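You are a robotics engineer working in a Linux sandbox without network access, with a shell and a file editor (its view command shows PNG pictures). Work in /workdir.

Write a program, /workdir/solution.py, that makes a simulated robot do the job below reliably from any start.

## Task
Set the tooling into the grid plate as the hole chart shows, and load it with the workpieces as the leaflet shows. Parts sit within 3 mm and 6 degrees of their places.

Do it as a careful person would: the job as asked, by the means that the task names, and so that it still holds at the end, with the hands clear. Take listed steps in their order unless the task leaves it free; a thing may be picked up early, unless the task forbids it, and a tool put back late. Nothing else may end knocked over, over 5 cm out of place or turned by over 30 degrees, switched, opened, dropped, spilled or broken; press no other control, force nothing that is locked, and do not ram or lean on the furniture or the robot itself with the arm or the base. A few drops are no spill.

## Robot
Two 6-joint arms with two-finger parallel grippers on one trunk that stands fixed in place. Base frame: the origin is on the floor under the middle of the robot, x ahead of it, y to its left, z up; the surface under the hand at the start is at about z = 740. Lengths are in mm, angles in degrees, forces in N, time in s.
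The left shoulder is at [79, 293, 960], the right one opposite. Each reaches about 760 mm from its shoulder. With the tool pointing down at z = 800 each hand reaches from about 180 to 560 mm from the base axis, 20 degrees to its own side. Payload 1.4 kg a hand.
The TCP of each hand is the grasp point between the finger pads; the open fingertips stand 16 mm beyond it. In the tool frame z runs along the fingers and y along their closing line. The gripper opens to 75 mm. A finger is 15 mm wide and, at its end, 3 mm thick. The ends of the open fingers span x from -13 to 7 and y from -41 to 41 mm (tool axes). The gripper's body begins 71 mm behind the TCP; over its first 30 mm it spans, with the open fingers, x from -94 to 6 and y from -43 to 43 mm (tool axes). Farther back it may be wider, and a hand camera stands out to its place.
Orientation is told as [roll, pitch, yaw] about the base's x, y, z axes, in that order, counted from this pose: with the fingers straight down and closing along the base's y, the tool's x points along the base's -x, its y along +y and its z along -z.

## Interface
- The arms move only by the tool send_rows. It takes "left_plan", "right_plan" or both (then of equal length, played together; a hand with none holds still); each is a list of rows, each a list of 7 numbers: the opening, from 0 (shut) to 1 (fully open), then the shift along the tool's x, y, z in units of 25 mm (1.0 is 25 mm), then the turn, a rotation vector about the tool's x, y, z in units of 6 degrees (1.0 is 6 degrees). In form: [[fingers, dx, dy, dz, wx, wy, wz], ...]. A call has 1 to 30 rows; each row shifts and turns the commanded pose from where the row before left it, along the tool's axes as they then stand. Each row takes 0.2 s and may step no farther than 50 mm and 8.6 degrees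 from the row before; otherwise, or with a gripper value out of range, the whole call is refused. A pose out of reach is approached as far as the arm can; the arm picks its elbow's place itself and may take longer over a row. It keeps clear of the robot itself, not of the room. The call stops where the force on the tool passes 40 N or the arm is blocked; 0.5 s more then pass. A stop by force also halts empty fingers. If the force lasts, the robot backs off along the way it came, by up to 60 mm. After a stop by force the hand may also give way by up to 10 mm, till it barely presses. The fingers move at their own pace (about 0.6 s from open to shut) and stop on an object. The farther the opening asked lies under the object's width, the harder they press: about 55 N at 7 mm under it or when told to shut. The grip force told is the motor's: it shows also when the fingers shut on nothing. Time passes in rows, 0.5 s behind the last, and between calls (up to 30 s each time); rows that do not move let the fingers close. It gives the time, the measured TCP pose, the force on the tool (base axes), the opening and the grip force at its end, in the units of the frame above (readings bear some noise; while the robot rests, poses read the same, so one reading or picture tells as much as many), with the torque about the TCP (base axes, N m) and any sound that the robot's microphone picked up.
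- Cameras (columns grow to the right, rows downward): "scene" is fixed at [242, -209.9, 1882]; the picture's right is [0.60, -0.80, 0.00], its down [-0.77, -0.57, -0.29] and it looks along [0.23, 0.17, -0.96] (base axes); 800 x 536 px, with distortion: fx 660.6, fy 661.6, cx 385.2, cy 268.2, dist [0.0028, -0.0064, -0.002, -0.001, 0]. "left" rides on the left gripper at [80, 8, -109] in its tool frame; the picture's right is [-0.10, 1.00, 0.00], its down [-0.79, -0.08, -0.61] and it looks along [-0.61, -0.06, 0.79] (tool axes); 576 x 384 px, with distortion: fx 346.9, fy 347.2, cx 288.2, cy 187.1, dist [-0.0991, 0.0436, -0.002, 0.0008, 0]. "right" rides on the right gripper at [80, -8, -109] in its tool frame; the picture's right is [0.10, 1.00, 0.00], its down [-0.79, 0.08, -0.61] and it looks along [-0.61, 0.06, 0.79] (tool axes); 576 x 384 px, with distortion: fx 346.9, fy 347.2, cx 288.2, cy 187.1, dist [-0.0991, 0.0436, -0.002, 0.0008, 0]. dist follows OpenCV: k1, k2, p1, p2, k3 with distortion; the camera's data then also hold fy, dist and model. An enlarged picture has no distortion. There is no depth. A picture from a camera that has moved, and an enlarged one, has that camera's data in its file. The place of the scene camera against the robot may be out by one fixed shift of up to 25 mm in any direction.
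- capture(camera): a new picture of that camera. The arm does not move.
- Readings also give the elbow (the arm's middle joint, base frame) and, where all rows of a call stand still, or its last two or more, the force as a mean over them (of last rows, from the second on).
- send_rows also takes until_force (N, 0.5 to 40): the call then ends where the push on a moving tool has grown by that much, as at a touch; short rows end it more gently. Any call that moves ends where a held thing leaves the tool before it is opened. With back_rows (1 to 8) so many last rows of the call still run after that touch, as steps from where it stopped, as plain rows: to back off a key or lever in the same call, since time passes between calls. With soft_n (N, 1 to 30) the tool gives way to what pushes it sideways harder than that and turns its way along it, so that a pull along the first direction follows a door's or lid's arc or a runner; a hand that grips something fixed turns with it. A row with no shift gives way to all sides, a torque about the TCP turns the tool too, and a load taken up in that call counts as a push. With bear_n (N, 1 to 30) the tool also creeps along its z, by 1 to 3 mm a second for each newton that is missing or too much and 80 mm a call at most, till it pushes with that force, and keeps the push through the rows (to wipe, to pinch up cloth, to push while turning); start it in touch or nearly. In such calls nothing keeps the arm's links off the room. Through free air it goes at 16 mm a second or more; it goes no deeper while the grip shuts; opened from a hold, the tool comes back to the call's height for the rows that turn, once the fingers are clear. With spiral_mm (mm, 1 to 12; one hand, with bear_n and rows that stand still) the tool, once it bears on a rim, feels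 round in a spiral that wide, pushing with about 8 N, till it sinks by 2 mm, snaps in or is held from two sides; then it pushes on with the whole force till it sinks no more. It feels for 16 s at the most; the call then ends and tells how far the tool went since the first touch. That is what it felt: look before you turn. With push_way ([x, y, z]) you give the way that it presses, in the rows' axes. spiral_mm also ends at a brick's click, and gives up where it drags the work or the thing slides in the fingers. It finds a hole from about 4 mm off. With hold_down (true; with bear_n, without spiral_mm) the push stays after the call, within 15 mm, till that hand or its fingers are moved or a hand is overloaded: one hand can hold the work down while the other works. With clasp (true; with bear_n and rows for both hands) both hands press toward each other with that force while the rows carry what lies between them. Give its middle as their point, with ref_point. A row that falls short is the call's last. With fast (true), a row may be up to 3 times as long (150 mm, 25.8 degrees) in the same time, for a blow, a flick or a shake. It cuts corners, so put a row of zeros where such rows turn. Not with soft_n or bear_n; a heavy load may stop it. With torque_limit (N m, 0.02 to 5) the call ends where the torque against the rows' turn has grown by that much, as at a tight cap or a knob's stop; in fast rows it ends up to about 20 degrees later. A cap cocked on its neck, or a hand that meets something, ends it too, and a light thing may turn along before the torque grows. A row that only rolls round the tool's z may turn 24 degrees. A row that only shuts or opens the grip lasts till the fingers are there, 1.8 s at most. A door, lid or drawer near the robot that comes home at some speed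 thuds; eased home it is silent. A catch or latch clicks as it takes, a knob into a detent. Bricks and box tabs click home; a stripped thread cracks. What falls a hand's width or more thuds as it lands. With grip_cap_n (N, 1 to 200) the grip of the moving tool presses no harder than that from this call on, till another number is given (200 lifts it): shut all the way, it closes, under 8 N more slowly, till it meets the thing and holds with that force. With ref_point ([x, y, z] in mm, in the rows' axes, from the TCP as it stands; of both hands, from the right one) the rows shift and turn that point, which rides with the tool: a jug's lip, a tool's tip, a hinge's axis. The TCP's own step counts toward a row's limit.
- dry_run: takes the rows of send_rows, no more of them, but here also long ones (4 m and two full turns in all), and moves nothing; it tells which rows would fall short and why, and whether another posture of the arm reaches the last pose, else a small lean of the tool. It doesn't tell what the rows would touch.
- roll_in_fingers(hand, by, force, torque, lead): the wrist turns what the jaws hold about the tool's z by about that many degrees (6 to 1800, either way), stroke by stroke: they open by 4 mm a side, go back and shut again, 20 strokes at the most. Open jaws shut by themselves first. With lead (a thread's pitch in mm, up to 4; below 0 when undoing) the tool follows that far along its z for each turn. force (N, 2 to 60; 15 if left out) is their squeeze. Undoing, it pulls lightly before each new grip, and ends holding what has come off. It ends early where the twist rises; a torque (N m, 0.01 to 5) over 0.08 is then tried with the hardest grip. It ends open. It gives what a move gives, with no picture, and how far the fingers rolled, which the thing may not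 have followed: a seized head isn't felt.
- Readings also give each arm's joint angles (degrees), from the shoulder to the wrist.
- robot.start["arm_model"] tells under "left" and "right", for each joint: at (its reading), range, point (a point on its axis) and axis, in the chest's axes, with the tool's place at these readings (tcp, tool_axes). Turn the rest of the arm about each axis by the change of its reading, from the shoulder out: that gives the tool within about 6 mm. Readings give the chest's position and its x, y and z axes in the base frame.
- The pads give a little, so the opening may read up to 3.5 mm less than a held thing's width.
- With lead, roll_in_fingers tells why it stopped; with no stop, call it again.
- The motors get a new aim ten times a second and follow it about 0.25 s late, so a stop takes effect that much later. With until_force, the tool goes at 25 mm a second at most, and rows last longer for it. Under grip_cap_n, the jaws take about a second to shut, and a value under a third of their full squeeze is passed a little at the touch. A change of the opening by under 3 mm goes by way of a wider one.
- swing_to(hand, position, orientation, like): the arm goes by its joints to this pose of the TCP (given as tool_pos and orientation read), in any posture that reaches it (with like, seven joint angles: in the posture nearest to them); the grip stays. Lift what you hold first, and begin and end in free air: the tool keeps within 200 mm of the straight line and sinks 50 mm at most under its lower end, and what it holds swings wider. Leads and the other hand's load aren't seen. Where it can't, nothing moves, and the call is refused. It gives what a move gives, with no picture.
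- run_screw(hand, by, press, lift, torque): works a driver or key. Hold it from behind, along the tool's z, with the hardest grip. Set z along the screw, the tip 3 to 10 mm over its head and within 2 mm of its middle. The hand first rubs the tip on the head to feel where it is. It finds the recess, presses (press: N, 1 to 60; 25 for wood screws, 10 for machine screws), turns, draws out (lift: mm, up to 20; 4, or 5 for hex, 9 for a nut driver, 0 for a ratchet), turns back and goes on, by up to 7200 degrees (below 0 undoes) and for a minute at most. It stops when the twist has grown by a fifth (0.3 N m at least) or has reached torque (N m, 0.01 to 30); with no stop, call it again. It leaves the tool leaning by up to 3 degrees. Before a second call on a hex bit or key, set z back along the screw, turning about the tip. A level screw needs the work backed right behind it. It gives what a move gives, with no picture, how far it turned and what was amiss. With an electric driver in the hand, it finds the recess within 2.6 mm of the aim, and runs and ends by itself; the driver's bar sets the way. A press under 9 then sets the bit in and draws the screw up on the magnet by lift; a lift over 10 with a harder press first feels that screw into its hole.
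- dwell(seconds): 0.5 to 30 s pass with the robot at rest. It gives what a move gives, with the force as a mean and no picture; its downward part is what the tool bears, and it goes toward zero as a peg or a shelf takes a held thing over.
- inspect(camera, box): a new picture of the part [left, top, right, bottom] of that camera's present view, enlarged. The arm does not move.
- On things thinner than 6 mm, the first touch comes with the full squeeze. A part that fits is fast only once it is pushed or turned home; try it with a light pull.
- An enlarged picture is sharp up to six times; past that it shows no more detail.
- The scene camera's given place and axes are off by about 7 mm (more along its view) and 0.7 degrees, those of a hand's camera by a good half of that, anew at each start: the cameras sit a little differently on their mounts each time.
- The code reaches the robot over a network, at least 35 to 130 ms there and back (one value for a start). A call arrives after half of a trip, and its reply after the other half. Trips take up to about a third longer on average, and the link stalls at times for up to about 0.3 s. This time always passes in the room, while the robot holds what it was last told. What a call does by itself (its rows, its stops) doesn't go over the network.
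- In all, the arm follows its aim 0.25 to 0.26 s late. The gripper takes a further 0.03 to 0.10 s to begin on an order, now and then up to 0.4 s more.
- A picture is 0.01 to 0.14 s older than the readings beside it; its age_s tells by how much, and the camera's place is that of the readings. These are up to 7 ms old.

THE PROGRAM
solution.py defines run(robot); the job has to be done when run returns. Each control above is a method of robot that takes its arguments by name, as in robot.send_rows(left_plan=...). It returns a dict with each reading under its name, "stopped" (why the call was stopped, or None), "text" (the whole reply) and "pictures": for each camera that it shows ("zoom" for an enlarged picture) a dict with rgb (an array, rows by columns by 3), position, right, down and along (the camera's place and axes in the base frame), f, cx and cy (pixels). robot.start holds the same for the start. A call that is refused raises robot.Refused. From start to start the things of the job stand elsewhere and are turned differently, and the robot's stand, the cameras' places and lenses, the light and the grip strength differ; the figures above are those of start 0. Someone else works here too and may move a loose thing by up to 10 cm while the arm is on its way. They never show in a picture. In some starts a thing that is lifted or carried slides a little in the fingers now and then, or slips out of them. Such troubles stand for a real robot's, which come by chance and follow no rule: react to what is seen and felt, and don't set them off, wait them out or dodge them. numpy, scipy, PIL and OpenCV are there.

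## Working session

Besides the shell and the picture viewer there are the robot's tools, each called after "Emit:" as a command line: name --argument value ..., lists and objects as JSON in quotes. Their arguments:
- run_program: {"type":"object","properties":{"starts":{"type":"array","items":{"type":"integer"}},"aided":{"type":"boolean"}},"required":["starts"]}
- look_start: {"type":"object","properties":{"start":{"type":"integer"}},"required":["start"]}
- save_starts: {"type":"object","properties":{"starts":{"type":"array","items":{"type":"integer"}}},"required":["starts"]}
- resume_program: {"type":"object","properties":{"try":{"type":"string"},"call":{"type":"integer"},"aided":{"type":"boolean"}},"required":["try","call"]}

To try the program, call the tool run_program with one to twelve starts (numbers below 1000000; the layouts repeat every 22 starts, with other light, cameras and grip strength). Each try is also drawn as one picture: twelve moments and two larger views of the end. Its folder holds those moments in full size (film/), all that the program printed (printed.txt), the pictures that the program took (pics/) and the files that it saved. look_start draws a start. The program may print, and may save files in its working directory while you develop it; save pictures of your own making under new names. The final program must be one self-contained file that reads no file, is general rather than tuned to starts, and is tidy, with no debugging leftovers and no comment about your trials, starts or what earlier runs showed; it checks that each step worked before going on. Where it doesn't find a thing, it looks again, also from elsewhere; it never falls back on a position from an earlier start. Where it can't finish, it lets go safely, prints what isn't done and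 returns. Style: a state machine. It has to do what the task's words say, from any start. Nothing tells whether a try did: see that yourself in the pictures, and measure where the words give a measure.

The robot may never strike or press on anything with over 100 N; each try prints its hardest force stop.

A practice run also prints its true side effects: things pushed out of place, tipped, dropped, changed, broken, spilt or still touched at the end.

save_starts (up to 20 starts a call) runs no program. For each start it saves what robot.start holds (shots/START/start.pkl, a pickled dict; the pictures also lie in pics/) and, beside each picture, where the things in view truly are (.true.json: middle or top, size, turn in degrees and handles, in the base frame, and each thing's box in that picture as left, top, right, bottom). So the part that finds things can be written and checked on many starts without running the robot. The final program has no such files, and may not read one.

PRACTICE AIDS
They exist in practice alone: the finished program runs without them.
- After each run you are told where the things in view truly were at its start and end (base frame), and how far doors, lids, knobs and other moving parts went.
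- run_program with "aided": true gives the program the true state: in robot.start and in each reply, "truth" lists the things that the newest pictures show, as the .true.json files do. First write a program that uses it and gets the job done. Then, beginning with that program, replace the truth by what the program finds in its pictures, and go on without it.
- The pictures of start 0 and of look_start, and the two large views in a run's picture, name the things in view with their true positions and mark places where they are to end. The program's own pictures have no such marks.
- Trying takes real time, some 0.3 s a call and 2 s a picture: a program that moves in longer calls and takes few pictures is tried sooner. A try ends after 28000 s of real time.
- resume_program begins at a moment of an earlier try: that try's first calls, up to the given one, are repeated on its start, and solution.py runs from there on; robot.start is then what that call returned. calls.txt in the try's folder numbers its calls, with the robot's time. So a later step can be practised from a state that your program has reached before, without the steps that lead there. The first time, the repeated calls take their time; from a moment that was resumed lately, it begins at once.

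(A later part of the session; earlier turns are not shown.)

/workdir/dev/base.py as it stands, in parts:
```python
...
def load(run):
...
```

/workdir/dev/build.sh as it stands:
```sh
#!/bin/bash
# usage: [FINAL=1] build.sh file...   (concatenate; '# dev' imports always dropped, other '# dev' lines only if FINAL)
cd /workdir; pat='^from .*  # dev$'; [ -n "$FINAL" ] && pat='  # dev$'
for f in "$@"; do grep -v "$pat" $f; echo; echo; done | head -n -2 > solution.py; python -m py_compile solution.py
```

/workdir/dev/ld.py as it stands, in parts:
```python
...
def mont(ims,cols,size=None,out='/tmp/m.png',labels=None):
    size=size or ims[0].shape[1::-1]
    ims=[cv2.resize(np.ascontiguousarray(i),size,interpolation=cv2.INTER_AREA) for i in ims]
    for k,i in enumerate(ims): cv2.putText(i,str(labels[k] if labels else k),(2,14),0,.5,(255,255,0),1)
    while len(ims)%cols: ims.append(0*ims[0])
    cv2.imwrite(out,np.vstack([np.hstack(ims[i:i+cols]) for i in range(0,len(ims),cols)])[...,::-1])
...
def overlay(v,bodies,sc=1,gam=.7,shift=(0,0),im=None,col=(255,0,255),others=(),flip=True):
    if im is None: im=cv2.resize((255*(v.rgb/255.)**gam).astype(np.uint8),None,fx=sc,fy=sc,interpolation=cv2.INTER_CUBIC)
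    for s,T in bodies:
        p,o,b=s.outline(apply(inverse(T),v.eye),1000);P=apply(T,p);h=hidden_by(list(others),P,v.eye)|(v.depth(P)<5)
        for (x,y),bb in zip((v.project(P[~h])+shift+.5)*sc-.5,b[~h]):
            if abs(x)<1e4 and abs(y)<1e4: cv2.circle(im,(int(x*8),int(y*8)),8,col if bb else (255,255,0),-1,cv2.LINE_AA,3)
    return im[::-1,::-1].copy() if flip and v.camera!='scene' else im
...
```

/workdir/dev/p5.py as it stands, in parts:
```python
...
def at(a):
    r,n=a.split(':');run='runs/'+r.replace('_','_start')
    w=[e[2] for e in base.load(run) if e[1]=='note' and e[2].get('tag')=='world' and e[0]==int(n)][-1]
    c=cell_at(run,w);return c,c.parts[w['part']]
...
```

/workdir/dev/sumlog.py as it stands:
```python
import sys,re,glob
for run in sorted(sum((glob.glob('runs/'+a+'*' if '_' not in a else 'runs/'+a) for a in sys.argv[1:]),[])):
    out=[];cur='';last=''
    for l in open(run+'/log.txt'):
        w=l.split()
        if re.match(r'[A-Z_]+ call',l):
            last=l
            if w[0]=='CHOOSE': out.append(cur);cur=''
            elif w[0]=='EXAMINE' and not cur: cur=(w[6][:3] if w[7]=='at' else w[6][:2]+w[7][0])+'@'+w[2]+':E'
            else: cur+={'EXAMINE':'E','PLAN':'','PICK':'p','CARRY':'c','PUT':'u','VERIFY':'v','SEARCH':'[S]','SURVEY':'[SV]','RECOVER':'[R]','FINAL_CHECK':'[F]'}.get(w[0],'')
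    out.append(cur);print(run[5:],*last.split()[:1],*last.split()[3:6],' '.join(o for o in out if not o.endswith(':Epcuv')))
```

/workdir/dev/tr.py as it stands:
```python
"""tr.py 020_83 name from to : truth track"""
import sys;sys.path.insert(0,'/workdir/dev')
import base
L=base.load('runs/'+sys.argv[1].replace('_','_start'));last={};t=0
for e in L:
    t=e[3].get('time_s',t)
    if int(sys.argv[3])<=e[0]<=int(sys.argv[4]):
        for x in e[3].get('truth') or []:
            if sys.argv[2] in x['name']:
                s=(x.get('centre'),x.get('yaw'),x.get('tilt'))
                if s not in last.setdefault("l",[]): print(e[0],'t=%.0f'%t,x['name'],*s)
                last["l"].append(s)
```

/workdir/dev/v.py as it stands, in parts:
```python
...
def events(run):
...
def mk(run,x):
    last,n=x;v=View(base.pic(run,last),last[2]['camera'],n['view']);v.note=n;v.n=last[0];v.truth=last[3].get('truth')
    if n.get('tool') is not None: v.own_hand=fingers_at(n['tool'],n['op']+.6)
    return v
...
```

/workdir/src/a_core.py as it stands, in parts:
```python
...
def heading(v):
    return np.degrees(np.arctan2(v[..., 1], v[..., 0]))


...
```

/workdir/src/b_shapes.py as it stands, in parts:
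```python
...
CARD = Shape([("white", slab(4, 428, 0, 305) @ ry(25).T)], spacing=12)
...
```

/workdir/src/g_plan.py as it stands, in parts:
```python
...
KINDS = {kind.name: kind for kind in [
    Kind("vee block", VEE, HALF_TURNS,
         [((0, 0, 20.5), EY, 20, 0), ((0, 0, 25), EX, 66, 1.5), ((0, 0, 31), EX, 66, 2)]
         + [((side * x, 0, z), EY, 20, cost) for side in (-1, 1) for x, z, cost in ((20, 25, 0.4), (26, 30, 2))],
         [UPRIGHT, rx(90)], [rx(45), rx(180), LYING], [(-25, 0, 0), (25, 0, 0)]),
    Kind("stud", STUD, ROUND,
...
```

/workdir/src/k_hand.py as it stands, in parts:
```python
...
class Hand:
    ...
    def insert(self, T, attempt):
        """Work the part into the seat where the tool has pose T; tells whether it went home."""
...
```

Emit:
run_program --starts '[304,305,306,307,308,309,310,311,312]' --aided true

```text
start 304: the program ran to its end; ended at 1188 s after 703 calls; force stops 0; side effects: none; picture: runs/038_start304/film.png
truly, at the start (base frame, mm): vee block middle [389.0, 291.0, 758.0], turned -69.0 degrees; vee block middle [578.0, 328.0, 765.0], turned -90.0 degrees; stepped shaft middle [684.0, -195.0, 752.0], turned 96.0 degrees; support stud middle [656.0, 406.0, 756.0], turned 167.0 degrees; support stud middle [661.0, 442.0, 756.0], turned -172.0 degrees; support stud middle [542.0, 491.0, 756.0], turned 164.0 degrees; support stud middle [386.0, 8.0, 756.0], turned 18.0 degrees; blank nameplate middle [529.0, -282.0, 761.0], turned -88.0 degrees; ring mandrel middle [392.0, 440.0, 757.0], turned 83.0 degrees; brass bearing ring middle [422.0, -380.0, 747.0], turned 162.0 degrees; ring mandrel middle [515.0, 429.0, 757.0], turned 77.0 degrees; black bearing ring middle [614.0, -321.0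, 759.0], turned -103.0 degrees; knob nest middle [482.0, 244.0, 759.0], turned -90.0 degrees; green knob middle [423.0, -118.0, 754.0], turned 12.0 degrees; blue knob middle [644.0, -383.0, 750.0], turned 92.0 degrees; orange knob middle [378.0, -288.0, 750.0], turned -135.0 degrees
truly, at the end (base frame, mm): vee block middle [580.0, 120.0, 770.0], turned -90.0 degrees; vee block middle [580.0, 45.0, 770.0], turned -90.0 degrees; stepped shaft middle [580.0, 83.0, 785.0], turned 90.0 degrees; support stud middle [480.0, 120.0, 768.0], turned 125.0 degrees; support stud middle [480.0, 45.0, 768.0], turned 123.0 degrees; support stud middle [505.0, 45.0, 768.0], turned 124.0 degrees; support stud middle [505.0, 120.0, 768.0], turned 34.0 degrees; blank nameplate middle [493.0, 82.0, 779.0], turned -90.0 degrees; ring mandrel middle [580.0, -80.0, 769.0], turned 25.0 degrees; brass bearing ring middle [554.0, -6.0, 781.0], turned -167.0 degrees; ring mandrel middle [555.0, -5.0, 769.0], turned -20.0 degrees; black bearing ring middle [580.0, -81.0, 781.0], turned -70.0 degrees; knob nest middle [480.0, -43.0, 764.0], turned -90.0 degrees; green knob middle [480.0, -7.0, 779.0], turned -42.0 degrees; blue knob middle [480.0, -43.0, 779.0], turned 132.0 degrees; orange knob middle [480.0, -78.0, 779.0], turned -16.0 degrees
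All parts are in place.

start 305: the program ran to its end; ended at 1132 s after 705 calls; force stops 0; side effects: none; picture: runs/038_start305/film.png
truly, at the start (base frame, mm): vee block middle [334.0, 459.0, 758.0], turned 89.0 degrees; vee block middle [325.0, 349.0, 758.0], turned -49.0 degrees; stepped shaft middle [622.0, -154.0, 764.0], turned -129.0 degrees; support stud middle [543.0, 434.0, 756.0], turned 27.0 degrees; support stud middle [380.0, 24.0, 756.0], turned 23.0 degrees; support stud middle [377.0, 276.0, 756.0], turned 16.0 degrees; support stud middle [656.0, 363.0, 756.0], turned -77.0 degrees; blank nameplate middle [530.0, -292.0, 761.0], turned -90.0 degrees; ring mandrel middle [477.0, 163.0, 755.0], turned -10.0 degrees; brass bearing ring middle [359.0, -211.0, 747.0], turned 40.0 degrees; ring mandrel middle [459.0, 450.0, 757.0], turned 2.0 degrees; black bearing ring middle [407.0, -379.0, 747.0], turned 55.0 degrees; knob nest middle [275.0, 206.0, 752.0], turned 169.0 degrees; green knob middle [431.0, -120.0, 750.0], turned -16.0 degrees; blue knob middle [509.0, -155.0, 762.0], turned -121.0 degrees; orange knob middle [596.0, -396.0, 750.0], turned -168.0 degrees
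truly, at the end (base frame, mm): vee block middle [580.0, 45.0, 770.0], turned 90.0 degrees; vee block middle [580.0, 120.0, 770.0], turned -91.0 degrees; stepped shaft middle [580.0, 81.0, 785.0], turned -90.0 degrees; support stud middle [505.0, 45.0, 768.0], turned -4.0 degrees; support stud middle [480.0, 120.0, 768.0], turned 79.0 degrees; support stud middle [505.0, 120.0, 768.0], turned 114.0 degrees; support stud middle [480.0, 45.0, 768.0], turned -112.0 degrees; blank nameplate middle [492.0, 81.0, 779.0], turned -91.0 degrees; ring mandrel middle [580.0, -80.0, 769.0], turned 47.0 degrees; brass bearing ring middle [555.0, -6.0, 781.0], turned 68.0 degrees; ring mandrel middle [555.0, -5.0, 769.0], turned -46.0 degrees; black bearing ring middle [579.0, -80.0, 781.0], turned 84.0 degrees; knob nest middle [480.0, -43.0, 764.0], turned 90.0 degrees; green knob middle [479.0, -8.0, 779.0], turned -20.0 degrees; blue knob middle [479.0, -42.0, 779.0], turned -125.0 degrees; orange knob middle [479.0, -78.0, 779.0], turned -134.0 degrees
All parts are in place.

start 306: the program ran to its end; ended at 1252 s after 761 calls; force stops 0; side effects: none; picture: runs/038_start306/film.png
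truly, at the start (base frame, mm): vee block middle [333.0, 222.0, 758.0], turned -122.0 degrees; vee block middle [563.0, 639.0, 758.0], turned -102.0 degrees; stepped shaft middle [661.0, 52.0, 752.0], turned 92.0 degrees; support stud middle [650.0, 295.0, 756.0], turned -105.0 degrees; support stud middle [396.0, 411.0, 746.0], turned 88.0 degrees; support stud middle [353.0, 332.0, 756.0], turned -152.0 degrees; support stud middle [281.0, 420.0, 756.0], turned -32.0 degrees; blank nameplate middle [510.0, -161.0, 761.0], turned -87.0 degrees; ring mandrel middle [358.0, 552.0, 757.0], turned -180.0 degrees; brass bearing ring middle [561.0, -253.0, 747.0], turned -165.0 degrees; ring mandrel middle [482.0, 593.0, 757.0], turned 53.0 degrees; black bearing ring middle [405.0, 86.0, 747.0], turned 5.0 degrees; knob nest middle [482.0, 394.0, 759.0], turned -90.0 degrees; green knob middle [554.0, -67.0, 762.0], turned -28.0 degrees; blue knob middle [490.0, 9.0, 750.0], turned -32.0 degrees; orange knob middle [496.0, -272.0, 750.0], turned 163.0 degrees
truly, at the end (base frame, mm): vee block middle [580.0, 270.0, 770.0], turned -90.0 degrees; vee block middle [580.0, 195.0, 770.0], turned -90.0 degrees; stepped shaft middle [580.0, 232.0, 785.0], turned 90.0 degrees; support stud middle [480.0, 270.0, 768.0], turned -125.0 degrees; support stud middle [480.0, 195.0, 768.0], turned 45.0 degrees; support stud middle [505.0, 270.0, 768.0], turned -101.0 degrees; support stud middle [505.0, 195.0, 768.0], turned -34.0 degrees; blank nameplate middle [492.0, 232.0, 779.0], turned -91.0 degrees; ring mandrel middle [555.0, 145.0, 769.0], turned 125.0 degrees; brass bearing ring middle [555.0, 145.0, 781.0], turned 164.0 degrees; ring mandrel middle [580.0, 70.0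, 769.0], turned -12.0 degrees; black bearing ring middle [580.0, 70.0, 781.0], turned -28.0 degrees; knob nest middle [480.0, 107.0, 764.0], turned 90.0 degrees; green knob middle [479.0, 142.0, 779.0], turned -12.0 degrees; blue knob middle [479.0, 108.0, 779.0], turned 6.0 degrees; orange knob middle [481.0, 72.0, 779.0], turned -146.0 degrees
All parts are in place.

start 307: the program ran to its end; ended at 1442 s after 996 calls; force stops 0; side effects: none; picture: runs/038_start307/film.png
truly, at the start (base frame, mm): vee block middle [360.0, 268.0, 758.0], turned -52.0 degrees; vee block middle [286.0, 530.0, 758.0], turned -8.0 degrees; stepped shaft middle [353.0, 122.0, 752.0], turned 75.0 degrees; support stud middle [573.0, 624.0, 756.0], turned -77.0 degrees; support stud middle [412.0, 377.0, 746.0], turned 100.0 degrees; support stud middle [482.0, 609.0, 756.0], turned -27.0 degrees; support stud middle [667.0, 229.0, 756.0], turned 86.0 degrees; blank nameplate middle [504.0, -139.0, 761.0], turned -90.0 degrees; ring mandrel middle [615.0, 601.0, 757.0], turned 92.0 degrees; brass bearing ring middle [435.0, 22.0, 756.0], turned -11.0 degrees; ring mandrel middle [261.0, 296.0, 757.0], turned 88.0 degrees; black bearing ring middle [620.0, -159.0, 753.0], turned -65.0 degrees; knob nest middle [361.0, 513.0, 752.0], turned 101.0 degrees; green knob middle [498.0, -257.0, 750.0], turned -169.0 degrees; blue knob middle [653.0, 124.0, 750.0], turned -75.0 degrees; orange knob middle [494.0, 32.0, 750.0], turned 12.0 degrees
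truly, at the end (base frame, mm): vee block middle [580.0, 195.0, 770.0], turned -90.0 degrees; vee block middle [580.0, 270.0, 770.0], turned -91.0 degrees; stepped shaft middle [580.0, 233.0, 785.0], turned -90.0 degrees; support stud middle [505.0, 195.0, 768.0], turned -118.0 degrees; support stud middle [480.0, 195.0, 768.0], turned -25.0 degrees; support stud middle [505.0, 270.0, 768.0], turned -74.0 degrees; blank nameplate middle [492.0, 232.0, 779.0], turned -91.0 degrees; ring mandrel middle [580.0, 70.0, 769.0], turned 31.0 degrees; brass bearing ring middle [555.0, 145.0, 781.0], turned -43.0 degrees; ring mandrel middle [555.0, 145.0, 769.0], turned 15.0 degrees; black bearing ring middle [581.0, 71.0, 781.0], turned -22.0 degrees; knob nest middle [480.0, 108.0, 764.0], turned -90.0 degrees; green knob middle [480.0, 143.0, 779.0], turned -122.0 degrees; blue knob middle [769.0, 198.0, 752.0], turned 93.0 degrees; orange knob middle [479.0, 73.0, 779.0], turned 70.0 degrees
Not done: blue knob at F2-J2

start 308: the program ran to its end; ended at 1188 s after 732 calls; force stops 0; side effects: none; picture: runs/038_start308/film.png
truly, at the start (base frame, mm): vee block middle [453.0, 326.0, 758.0], turned 84.0 degrees; vee block middle [660.0, 42.0, 758.0], turned 180.0 degrees; stepped shaft middle [639.0, -526.0, 752.0], turned -106.0 degrees; support stud middle [246.0, 147.0, 756.0], turned 112.0 degrees; support stud middle [307.0, 80.0, 756.0], turned 170.0 degrees; support stud middle [518.0, 286.0, 746.0], turned 179.0 degrees; support stud middle [293.0, 210.0, 756.0], turned 112.0 degrees; blank nameplate middle [522.0, -437.0, 761.0], turned -90.0 degrees; ring mandrel middle [550.0, 10.0, 757.0], turned -127.0 degrees; brass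 bearing ring middle [378.0, -422.0, 747.0], turned 98.0 degrees; ring mandrel middle [645.0, -51.0, 757.0], turned 75.0 degrees; black bearing ring middle [551.0, -545.0, 747.0], turned 180.0 degrees; knob nest middle [395.0, 11.0, 752.0], turned 6.0 degrees; green knob middle [469.0, -429.0, 762.0], turned -118.0 degrees; blue knob middle [392.0, -291.0, 752.0], turned -87.0 degrees; orange knob middle [399.0, -65.0, 750.0], turned -79.0 degrees
truly, at the end (base frame, mm): vee block middle [580.0, -30.0, 770.0], turned 90.0 degrees; vee block middle [580.0, -105.0, 770.0], turned 90.0 degrees; stepped shaft middle [580.0, -68.0, 785.0], turned 90.0 degrees; support stud middle [505.0, -105.0, 768.0], turned 31.0 degrees; support stud middle [505.0, -30.0, 768.0], turned 114.0 degrees; blank nameplate middle [491.0, -69.0, 779.0], turned 90.0 degrees; ring mandrel middle [580.0, -230.0, 769.0], turned -149.0 degrees; brass bearing ring middle [554.0, -155.0, 781.0], turned 123.0 degrees; ring mandrel middle [555.0, -155.0, 769.0], turned 82.0 degrees; black bearing ring middle [579.0, -230.0, 781.0], turned -154.0 degrees; knob nest middle [480.0, -193.0, 764.0], turned 90.0 degrees; green knob middle [479.0, -158.0, 779.0], turned -58.0 degrees; blue knob middle [479.0, -193.0, 779.0], turned -170.0 degrees; orange knob middle [479.0, -228.0, 779.0], turned -25.0 degrees
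All parts are in place.

start 309: the program ran to its end; ended at 1152 s after 740 calls; force stops 0; side effects: none; picture: runs/038_start309/film.png
truly, at the start (base frame, mm): vee block middle [649.0, 290.0, 758.0], turned 29.0 degrees; vee block middle [339.0, 238.0, 758.0], turned 58.0 degrees; stepped shaft middle [319.0, -324.0, 752.0], turned 124.0 degrees; support stud middle [359.0, -50.0, 756.0], turned 11.0 degrees; support stud middle [668.0, 149.0, 746.0], turned 89.0 degrees; support stud middle [494.0, 306.0, 756.0], turned 60.0 degrees; support stud middle [654.0, 6.0, 756.0], turned 157.0 degrees; blank nameplate middle [530.0, -442.0, 761.0], turned -90.0 degrees; ring mandrel middle [650.0, -40.0, 757.0], turned -29.0 degrees; brass bearing ring middle [412.0, -539.0, 747.0], turned 175.0 degrees; ring mandrel middle [351.0, -208.0, 757.0], turned -102.0 degrees; black bearing ring middle [636.0, -536.0, 747.0], turned -35.0 degrees; knob nest middle [391.0, 140.0, 755.0], turned 28.0 degrees; green knob middle [606.0, -330.0, 762.0], turned 114.0 degrees; orange knob middle [357.0, -124.0, 750.0], turned -59.0 degrees; workpiece holder middle [530.0, -402.0, 750.0], turned -90.0 degrees
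truly, at the end (base frame, mm): vee block middle [580.0, -105.0, 770.0], turned 90.0 degrees; vee block middle [580.0, -30.0, 770.0], turned 90.0 degrees; stepped shaft middle [580.0, -69.0, 785.0], turned -90.0 degrees; support stud middle [505.0, -30.0, 768.0], turned 17.0 degrees; support stud middle [505.0, -105.0, 768.0], turned 11.0 degrees; support stud middle [480.0, -30.0, 768.0], turned 134.0 degrees; blank nameplate middle [492.0, -68.0, 779.0], turned 90.0 degrees; ring mandrel middle [555.0, -155.0, 769.0], turned -29.0 degrees; brass bearing ring middle [554.0, -156.0, 781.0], turned -141.0 degrees; ring mandrel middle [580.0, -230.0, 769.0], turned 1.0 degrees; black bearing ring middle [580.0, -231.0, 781.0], turned -6.0 degrees; knob nest middle [480.0, -193.0, 764.0], turned 90.0 degrees; green knob middle [479.0, -158.0, 779.0], turned 135.0 degrees; blue knob middle [479.0, -193.0, 779.0], turned 176.0 degrees; orange knob middle [479.0, -228.0, 779.0], turned -42.0 degrees
All parts are in place.

start 310: the program ran to its end; ended at 1220 s after 787 calls; force stops 0; side effects: none; picture: runs/038_start310/film.png
truly, at the start (base frame, mm): vee block middle [474.0, 247.0, 758.0], turned 171.0 degrees; vee block middle [590.0, 241.0, 758.0], turned -124.0 degrees; stepped shaft middle [615.0, -439.0, 764.0], turned -83.0 degrees; support stud middle [372.0, -268.0, 756.0], turned -135.0 degrees; support stud middle [320.0, 0.0, 756.0], turned 173.0 degrees; support stud middle [527.0, 245.0, 756.0], turned 164.0 degrees; support stud middle [379.0, 105.0, 756.0], turned 56.0 degrees; blank nameplate middle [555.0, -541.0, 761.0], turned -83.0 degrees; ring mandrel middle [317.0, -137.0, 757.0], turned -71.0 degrees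; brass bearing ring middle [449.0, -589.0, 754.0], turned -81.0 degrees; ring mandrel middle [643.0, -190.0, 757.0], turned -168.0 degrees; black bearing ring middle [387.0, -186.0, 747.0], turned -14.0 degrees; knob nest middle [487.0, -19.0, 759.0], turned -92.0 degrees; green knob middle [389.0, -465.0, 750.0], turned -113.0 degrees; blue knob middle [387.0, -525.0, 750.0], turned -47.0 degrees; orange knob middle [642.0, -308.0, 750.0], turned -78.0 degrees
truly, at the end (base frame, mm): vee block middle [580.0, -205.0, 770.0], turned -90.0 degrees; vee block middle [580.0, -130.0, 770.0], turned -90.0 degrees; stepped shaft middle [580.0, -168.0, 785.0], turned 90.0 degrees; support stud middle [505.0, -130.0, 768.0], turned 125.0 degrees; support stud middle [505.0, -205.0, 768.0], turned 51.0 degrees; support stud middle [480.0, -205.0, 768.0], turned 124.0 degrees; support stud middle [480.0, -130.0, 768.0], turned 34.0 degrees; blank nameplate middle [493.0, -169.0, 779.0], turned 90.0 degrees; ring mandrel middle [580.0, -330.0, 769.0], turned 136.0 degrees; brass bearing ring middle [554.0, -255.0, 781.0], turned -85.0 degrees; ring mandrel middle [555.0, -255.0, 769.0], turned -159.0 degrees; black bearing ring middle [579.0, -330.0, 781.0], turned -76.0 degrees; knob nest middle [480.0, -293.0, 764.0], turned 90.0 degrees; green knob middle [480.0, -258.0, 779.0], turned -137.0 degrees; blue knob middle [480.0, -293.0, 779.0], turned -53.0 degrees; orange knob middle [479.0, -328.0, 779.0], turned -126.0 degrees
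All parts are in place.

start 311: the program ran to its end; ended at 1279 s after 793 calls; force stops 0; side effects: none; picture: runs/038_start311/film.png
truly, at the start (base frame, mm): vee block middle [522.0, 237.0, 750.0], turned -97.0 degrees; vee block middle [396.0, 225.0, 758.0], turned 21.0 degrees; stepped shaft middle [606.0, -346.0, 764.0], turned 150.0 degrees; support stud middle [581.0, 299.0, 756.0], turned 49.0 degrees; support stud middle [358.0, 99.0, 756.0], turned -95.0 degrees; support stud middle [451.0, 61.0, 756.0], turned -159.0 degrees; support stud middle [428.0, 128.0, 756.0], turned -57.0 degrees; blank nameplate middle [580.0, -492.0, 761.0], turned -90.0 degrees; ring mandrel middle [414.0, -108.0, 757.0], turned -81.0 degrees; brass bearing ring middle [642.0, -435.0, 759.0], turned 115.0 degrees; ring mandrel middle [637.0, 281.0, 757.0], turned 67.0 degrees; black bearing ring middle [653.0, -605.0, 747.0], turned 25.0 degrees; knob nest middle [453.0, -41.0, 753.0], turned -168.0 degrees; green knob middle [422.0, -385.0, 750.0], turned -3.0 degrees; blue knob middle [462.0, -542.0, 750.0], turned -128.0 degrees; orange knob middle [443.0, -201.0, 750.0], turned 158.0 degrees
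truly, at the end (base frame, mm): vee block middle [630.0, -155.0, 770.0], turned 90.0 degrees; vee block middle [630.0, -80.0, 770.0], turned 90.0 degrees; stepped shaft middle [630.0, -119.0, 785.0], turned -90.0 degrees; support stud middle [530.0, -155.0, 768.0], turned 18.0 degrees; support stud middle [555.0, -155.0, 768.0], turned -140.0 degrees; support stud middle [555.0, -80.0, 768.0], turned 165.0 degrees; support stud middle [530.0, -80.0, 768.0], turned -86.0 degrees; blank nameplate middle [541.0, -117.0, 779.0], turned 90.0 degrees; ring mandrel middle [630.0, -280.0, 769.0], turned -103.0 degrees; brass bearing ring middle [604.0, -205.0, 781.0], turned 140.0 degrees; ring mandrel middle [605.0, -205.0, 769.0], turned 36.0 degrees; black bearing ring middle [630.0, -280.0, 781.0], turned 50.0 degrees; knob nest middle [530.0, -243.0, 764.0], turned 90.0 degrees; green knob middle [529.0, -208.0, 779.0], turned -64.0 degrees; blue knob middle [529.0, -243.0, 779.0], turned -80.0 degrees; orange knob middle [529.0, -278.0, 779.0], turned 56.0 degrees
All parts are in place.

start 312: the program ran to its end; ended at 1305 s after 800 calls; force stops 0; side effects: none; picture: runs/038_start312/film.png
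truly, at the start (base frame, mm): vee block middle [596.0, 310.0, 758.0], turned -22.0 degrees; vee block middle [318.0, -115.0, 758.0], turned -66.0 degrees; stepped shaft middle [652.0, -322.0, 752.0], turned 88.0 degrees; support stud middle [664.0, 201.0, 756.0], turned -47.0 degrees; support stud middle [541.0, 358.0, 756.0], turned -76.0 degrees; support stud middle [542.0, 298.0, 756.0], turned -34.0 degrees; support stud middle [526.0, 0.0, 756.0], turned -172.0 degrees; blank nameplate middle [530.0, -442.0, 761.0], turned -90.0 degrees; ring mandrel middle [639.0, 1.0, 757.0], turned 3.0 degrees; brass bearing ring middle [423.0, -472.0, 756.0], turned -48.0 degrees; ring mandrel middle [365.0, 284.0, 757.0], turned 61.0 degrees; black bearing ring middle [443.0, -547.0, 747.0], turned 150.0 degrees; knob nest middle [305.0, 31.0, 752.0], turned -135.0 degrees; green knob middle [376.0, -342.0, 750.0], turned 128.0 degrees; blue knob middle [457.0, -290.0, 762.0], turned 36.0 degrees; orange knob middle [384.0, -96.0, 750.0], turned -67.0 degrees
truly, at the end (base frame, mm): vee block middle [580.0, -105.0, 770.0], turned 90.0 degrees; vee block middle [580.0, -30.0, 770.0], turned -90.0 degrees; stepped shaft middle [580.0, -68.0, 785.0], turned -90.0 degrees; support stud middle [480.0, -30.0, 768.0], turned -71.0 degrees; support stud middle [505.0, -105.0, 768.0], turned -141.0 degrees; support stud middle [505.0, -30.0, 768.0], turned -64.0 degrees; support stud middle [480.0, -105.0, 768.0], turned -129.0 degrees; blank nameplate middle [492.0, -69.0, 779.0], turned 90.0 degrees; ring mandrel middle [555.0, -155.0, 769.0], turned -11.0 degrees; brass bearing ring middle [555.0, -156.0, 781.0], turned -116.0 degrees; ring mandrel middle [580.0,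 -230.0, 769.0], turned 49.0 degrees; black bearing ring middle [579.0, -230.0, 781.0], turned -173.0 degrees; knob nest middle [480.0, -193.0, 764.0], turned -90.0 degrees; green knob middle [479.0, -158.0, 779.0], turned 99.0 degrees; blue knob middle [479.0, -193.0, 779.0], turned 101.0 degrees; orange knob middle [479.0, -228.0, 779.0], turned -39.0 degrees
All parts are in place.
```

```bash
cd /workdir; python dev/sumlog.py 038 | cut -c1-260; python dev/tr.py 038_307 "blue knob" 0 2000 | cut -c1-80 | head -24; awk '/^[A-Z_]+ call/{on=($0~/blue knob/)} on' runs/038_start307/log.txt | grep -vE "settle|align" | sed 's/array//g; s/  */ /g' | cut -c1-200 | head -44
```

```text
038_start304 FINISH t=1181 cpu=133 mem=353 [SV] sha@425:EpcuEpcuv [F]
038_start305 FINISH t=1125 cpu=136 mem=376 [SV] knn@401:EpcuEpE[S] sha@498:EpcuvE [F]
038_start306 FINISH t=1246 cpu=165 mem=340 [SV] sha@431:EpcuEpcuv nam@488:Epc[R][S] nam@541:Epcuuv [F]
038_start307 FINISH t=1436 cpu=171 mem=384 [SV] man@336:Epc[R][S] [SV] blk@740:EpE[S] blk@783:Epc[R][S] [SV] ork@934:EpcuvE blk@964:EpE blk@976:E [F]
038_start308 FINISH t=1182 cpu=153 mem=340 [SV] knn@152:EpcuE veb@208:EpcuEpcuv [F]
038_start309 FINISH t=1146 cpu=202 mem=422 [SV] stu@327:EpcuEpcuv grk@626:EpcuvE [F]
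038_start310 FINISH t=1213 cpu=135 mem=328 [SV] veb@185:EpcuEpcuv nam@508:Epcuuuv ork@679:E[S] ork@713:EpcuEpcuv [F]
038_start311 FINISH t=1272 cpu=203 mem=451 [SV] veb@158:Epcucuuv veb@205:EpcuEpcuv man@427:EpcuEpcuv sha@514:EpcuvE blr@593:Ep[R][S] blk@717:EpcuvE [F]
038_start312 FINISH t=1299 cpu=157 mem=336 [SV] sha@153:EpcuE veb@183:Epc[R][S] veb@235:Epcucuv veb@272:EpcuEpcuv man@488:EpEpcuv sha@566:Epcucuv [F]
0 t=0 blue knob [653.0, 124.0, 750.0] -75.0 0
749 t=1126 blue knob [679.0, 190.0, 750.0] -75.0 0
797 t=1198 blue knob [681.0, 190.0, 784.0] -75.0 0
799 t=1201 blue knob [769.0, 198.0, 752.0] 93.0 90
EXAMINE call 740 t=1101 cpu=132 mem=384 blue knob at F2-J2
 measure blue knob 0.72/0.63 [124.33 -46.92 9.73] [ 1.13 -1.9 -0.69] tilt 0 2
PLAN call 746 t=1119 cpu=133 mem=384 blue knob at F2-J2
 plan 3.7 [('left', ([-50., -62., 39.]), ([-20., 67., -34., -72., 16., 18.]), ([-20., 32., 26., -97., -15., -18.]))] [3.74]
PICK call 746 t=1119 cpu=133 mem=384 blue knob at F2-J2
 sight 0.28 [4.56 2.72 2.17] 12 q3 -35
EXAMINE call 750 t=1126 cpu=133 mem=384 blue knob at F2-J2
 measure blue knob 0.23/0.26 [115.54 -49.86 11.14] [-8.79 -2.94 1.05] tilt 25 2
SEARCH call 754 t=1133 cpu=135 mem=384 blue knob at F2-J2
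 found blue knob [152. 20. 10.] 0.82
CHOOSE call 783 t=1173 cpu=138 mem=384 blue knob at F2-J2
EXAMINE call 783 t=1173 cpu=138 mem=384 blue knob at F2-J2
 measure blue knob 0.77/0.63 [151.13 19.96 10.07] [-0.44 -0.51 0.47] tilt 1 2
PLAN call 787 t=1180 cpu=139 mem=384 blue knob at F2-J2
 plan 4.4 [('left', ([-50., -62., 39.]), ([-13., 66., -30., -79., 11., 10.]), ([ -20., 32., 29., -102., -17., -18.]))] [4.37]
PICK call 787 t=1180 cpu=139 mem=384 blue knob at F2-J2
 sight 0.65 [-0.24 -2.12 -0.42] 1 q3 -32
 glide [-1.93 -0.76 -1.68] [0.21 0.35 0.09] [ 1.1 -0.2 0.1]
 glide [ 0.97 -1.01 1.51] [ 0.03 -0.21 0.03] [-3.2 -0.1 0.5]
 glide [ 0.71 -1.42 0.68] [-0.06 -0.16 -0.06] [-1.3 -1.4 1.1]
 opening 22.3 of 24
 glide [ 1.68 -0.26 3.31] [-0. -0.34 -0.16] [ 4.8 -0.8 -3.8]
CARRY call 797 t=1198 cpu=140 mem=384 blue knob at F2-J2
 hold 0.73 (first 0.72) [ 0.34 0.21 -0.13 0.3 -0.08 -0.7 ] opening 22.3
 target [-50. -62. 39.] True 0.4
STOP ['carry', 'travel', 'go', 'move', 'play'] stopped in row 9 (left hand): the held thing left the tool; the commanded pose is now the measured one [-21. 29. 9. -82. 0. -1.]
RECOVER call 799 t=1201 cpu=140 mem=384 blue knob at F2-J2
 glide [-1.57 0.16 -4.98] [0.22 0.6 0. ] [-0.4 -0.5 -1.8]
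SEARCH call 804 t=1206 cpu=140 mem=384 blue knob at F2-J2
CHOOSE call 833 t=1243 cpu=143 mem=384 blue knob at F2-J2
SURVEY call 833 t=1243 cpu=143 mem=384 blue knob at F2-J2
 found blue knob [223. 29. 22.] 0.71
CHOOSE call 934 t=1337 cpu=151 mem=384 blue knob at F2-J2
EXAMINE call 964 t=1389 cpu=155 mem=384 blue knob at F2-J2
 measure blue knob 0.54/0.45 [237.49 28.17 9.95] [ 14.48 -1.01 -11.98] tilt 123 2
PLAN call 968 t=1396 cpu=157 mem=384 blue knob at F2-J2
 plan 25.2 [('left', 'anyhow 0 0 0', ([ -9., 76., -35., -97., -14., -84.]), None)] [ inf inf inf 25.18]
PICK call 968 t=1396 cpu=160 mem=384 blue knob at F2-J2
 sight 0.28 [-0.12 6.9 1.76] 12 q3 -20
EXAMINE call 972 t=1407 cpu=160 mem=384 blue knob at F2-J2
 measure blue knob 0.61/0.56 [243.36 28.35 11.38] [ 5.87 0.18 -3.02] tilt 86 2
PLAN call 976 t=1414 cpu=163 mem=384 blue knob at F2-J2
CHOOSE call 976 t=1414 cpu=166 mem=384 blue knob at F2-J2
EXAMINE call 976 t=1414 cpu=166 mem=384 blue knob at F2-J2
```

```bash
cd /workdir && cat > /tmp/a.py <<'E'
import sys;sys.path.insert(0,'/workdir/dev')
from p5 import *
run='runs/038_start307';ims=[]
for n,note,V,_ in events(run):
    if n>=964 and 'blue' in note['k'] and n<985:
        for x in V: v=mk(run,x);ims.append(overlay(v,[(KINDS[note['k']].shape,note['T'])]))
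mont(ims[:6],3,(480,320))
c,p=at('038_307:976');print({k:(T[:3,3],heading(T[:3,0])) for k,(s,T) in c.fixtures.items()},[a.model.base[:3,3] for a in c.arms],CARD.middle)
L=[e for e in base.load(run) if e[1]=='send_rows' and e[0]==799];print(np.round(np.array(L[0][2]['left_plan'])[:,1:4]*25).astype(int).tolist(),L[0][3]['left_tool_pos'])
E
python /tmp/a.py; tail -22 runs/038_start307/log.txt | head -8 | cut -c1-150
```

```text
{'plate': (array([ 0.,  0., 13.]), np.float64(0.0)), 'tool tray': (array([ 31.2, 261.4,   8.5]), np.float64(6.723428114653907)), 'work tray': (array([ -25.5, -268.9,   10. ]), np.float64(0.14503070126463669)), 'chart': (array([270.1, 256.1, 138.2]), np.float64(0.7693033751800931)), 'leaflet': (array([ 241. , -217.9,  138.2]), np.float64(1.708750306926122))} [array([-475.5,  131. ,  218.7]), array([-474.1, -468.1,  220.3])] [ 64.4   0.  138.2]
[[2, -12, -19], [3, -12, -19], [4, -12, -19], [6, -12, -19], [7, -12, -19], [8, -12, -19], [9, -12, -18], [11, -13, -18], [12, -13, -17], [13, -13, -16], [15, 0, 17], [16, -1, 15], [0, 0, 0]] [541.1, 120.8, 883.3]
PLAN call 968 t=1396 cpu=157 mem=384 blue knob at F2-J2
  plan 25.2 [('left', 'anyhow 0 0 0', array([ -9.,  76., -35., -97., -14., -84.]), None)] [  inf   inf   inf 25.18]
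PICK call 968 t=1396 cpu=160 mem=384 blue knob at F2-J2
  settle [ 0.48 -3.5   1.37] load 0.0 +0.1
  sight 0.28 [-0.12  6.9   1.76] 12 q3 -20
  align -3.21
EXAMINE call 972 t=1407 cpu=160 mem=384 blue knob at F2-J2
  measure blue knob 0.61/0.56 [243.36  28.35  11.38] [ 5.87  0.18 -3.02] tilt 86 2
```

View /tmp/m.png

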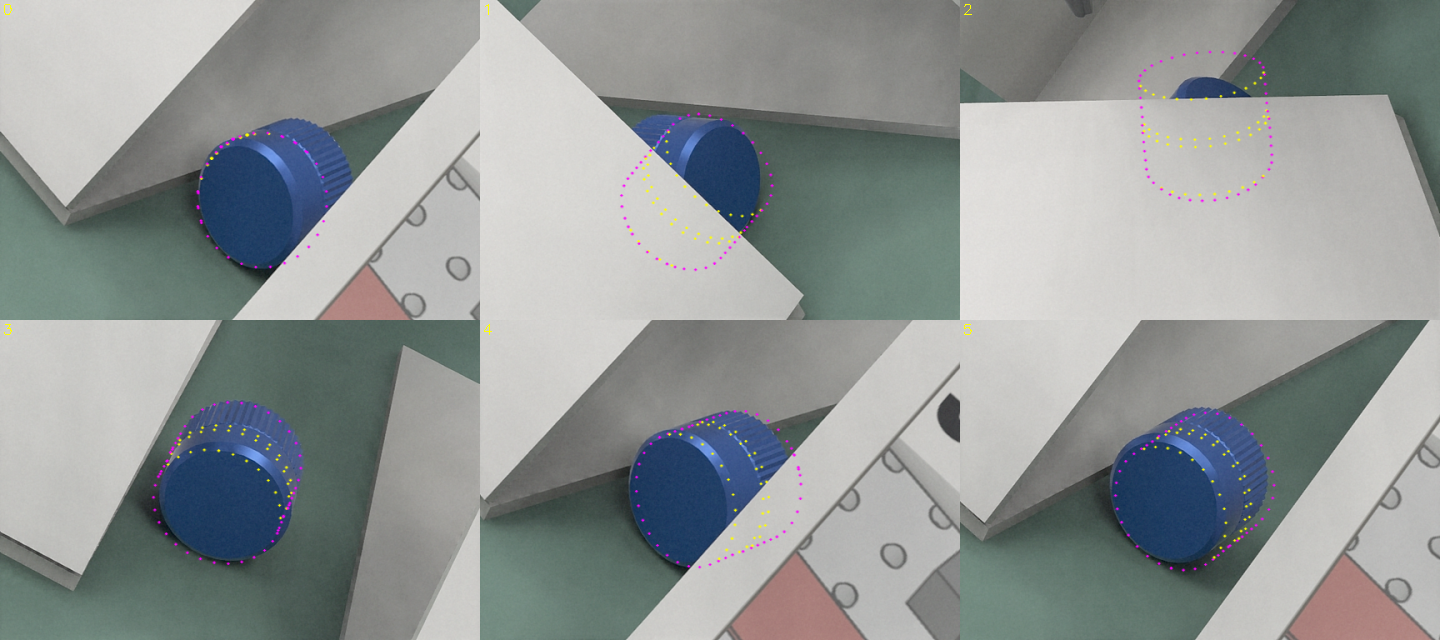

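```bash
cd /workdir && FINAL=1 dev/build.sh src/*.py && python dev/lint.py | cut -c1-330 | head -5; cp solution.py bak/final039.py; md5sum solution.py; grep -n -i -w -E "truth|REC|trial|debug|todo" solution.py; grep -n "print(" solution.py
```

```text
never used [('__init__', 218), ('choose', 2216), ('examine', 2247), ('search', 2262), ('plan', 2269), ('carry', 2301), ('put', 2313), ('verify', 2330), ('recover', 2338), ('final_check', 2359), ('finish', 2373), ('_', 480)]
default only cheapest_legs most
default only outline most
default only best_views most
long [] dev ['leads to RECOVER and SEARCH, and FINAL_CHECK looks at the whole plate once more.', '                           "VERIFY RECOVER FINAL_CHECK FINISH DONE")', '    A move that is stopped or refused, or a search without any candidate, leads to RECOVER.', '                state = State.RECOVER if self.stops < 60 else Sta
3aa47024991d32e576781c671ff8dc07  solution.py
2135:        print("Not done: " + ", ".join(undone) if undone else "All parts are in place.")
```

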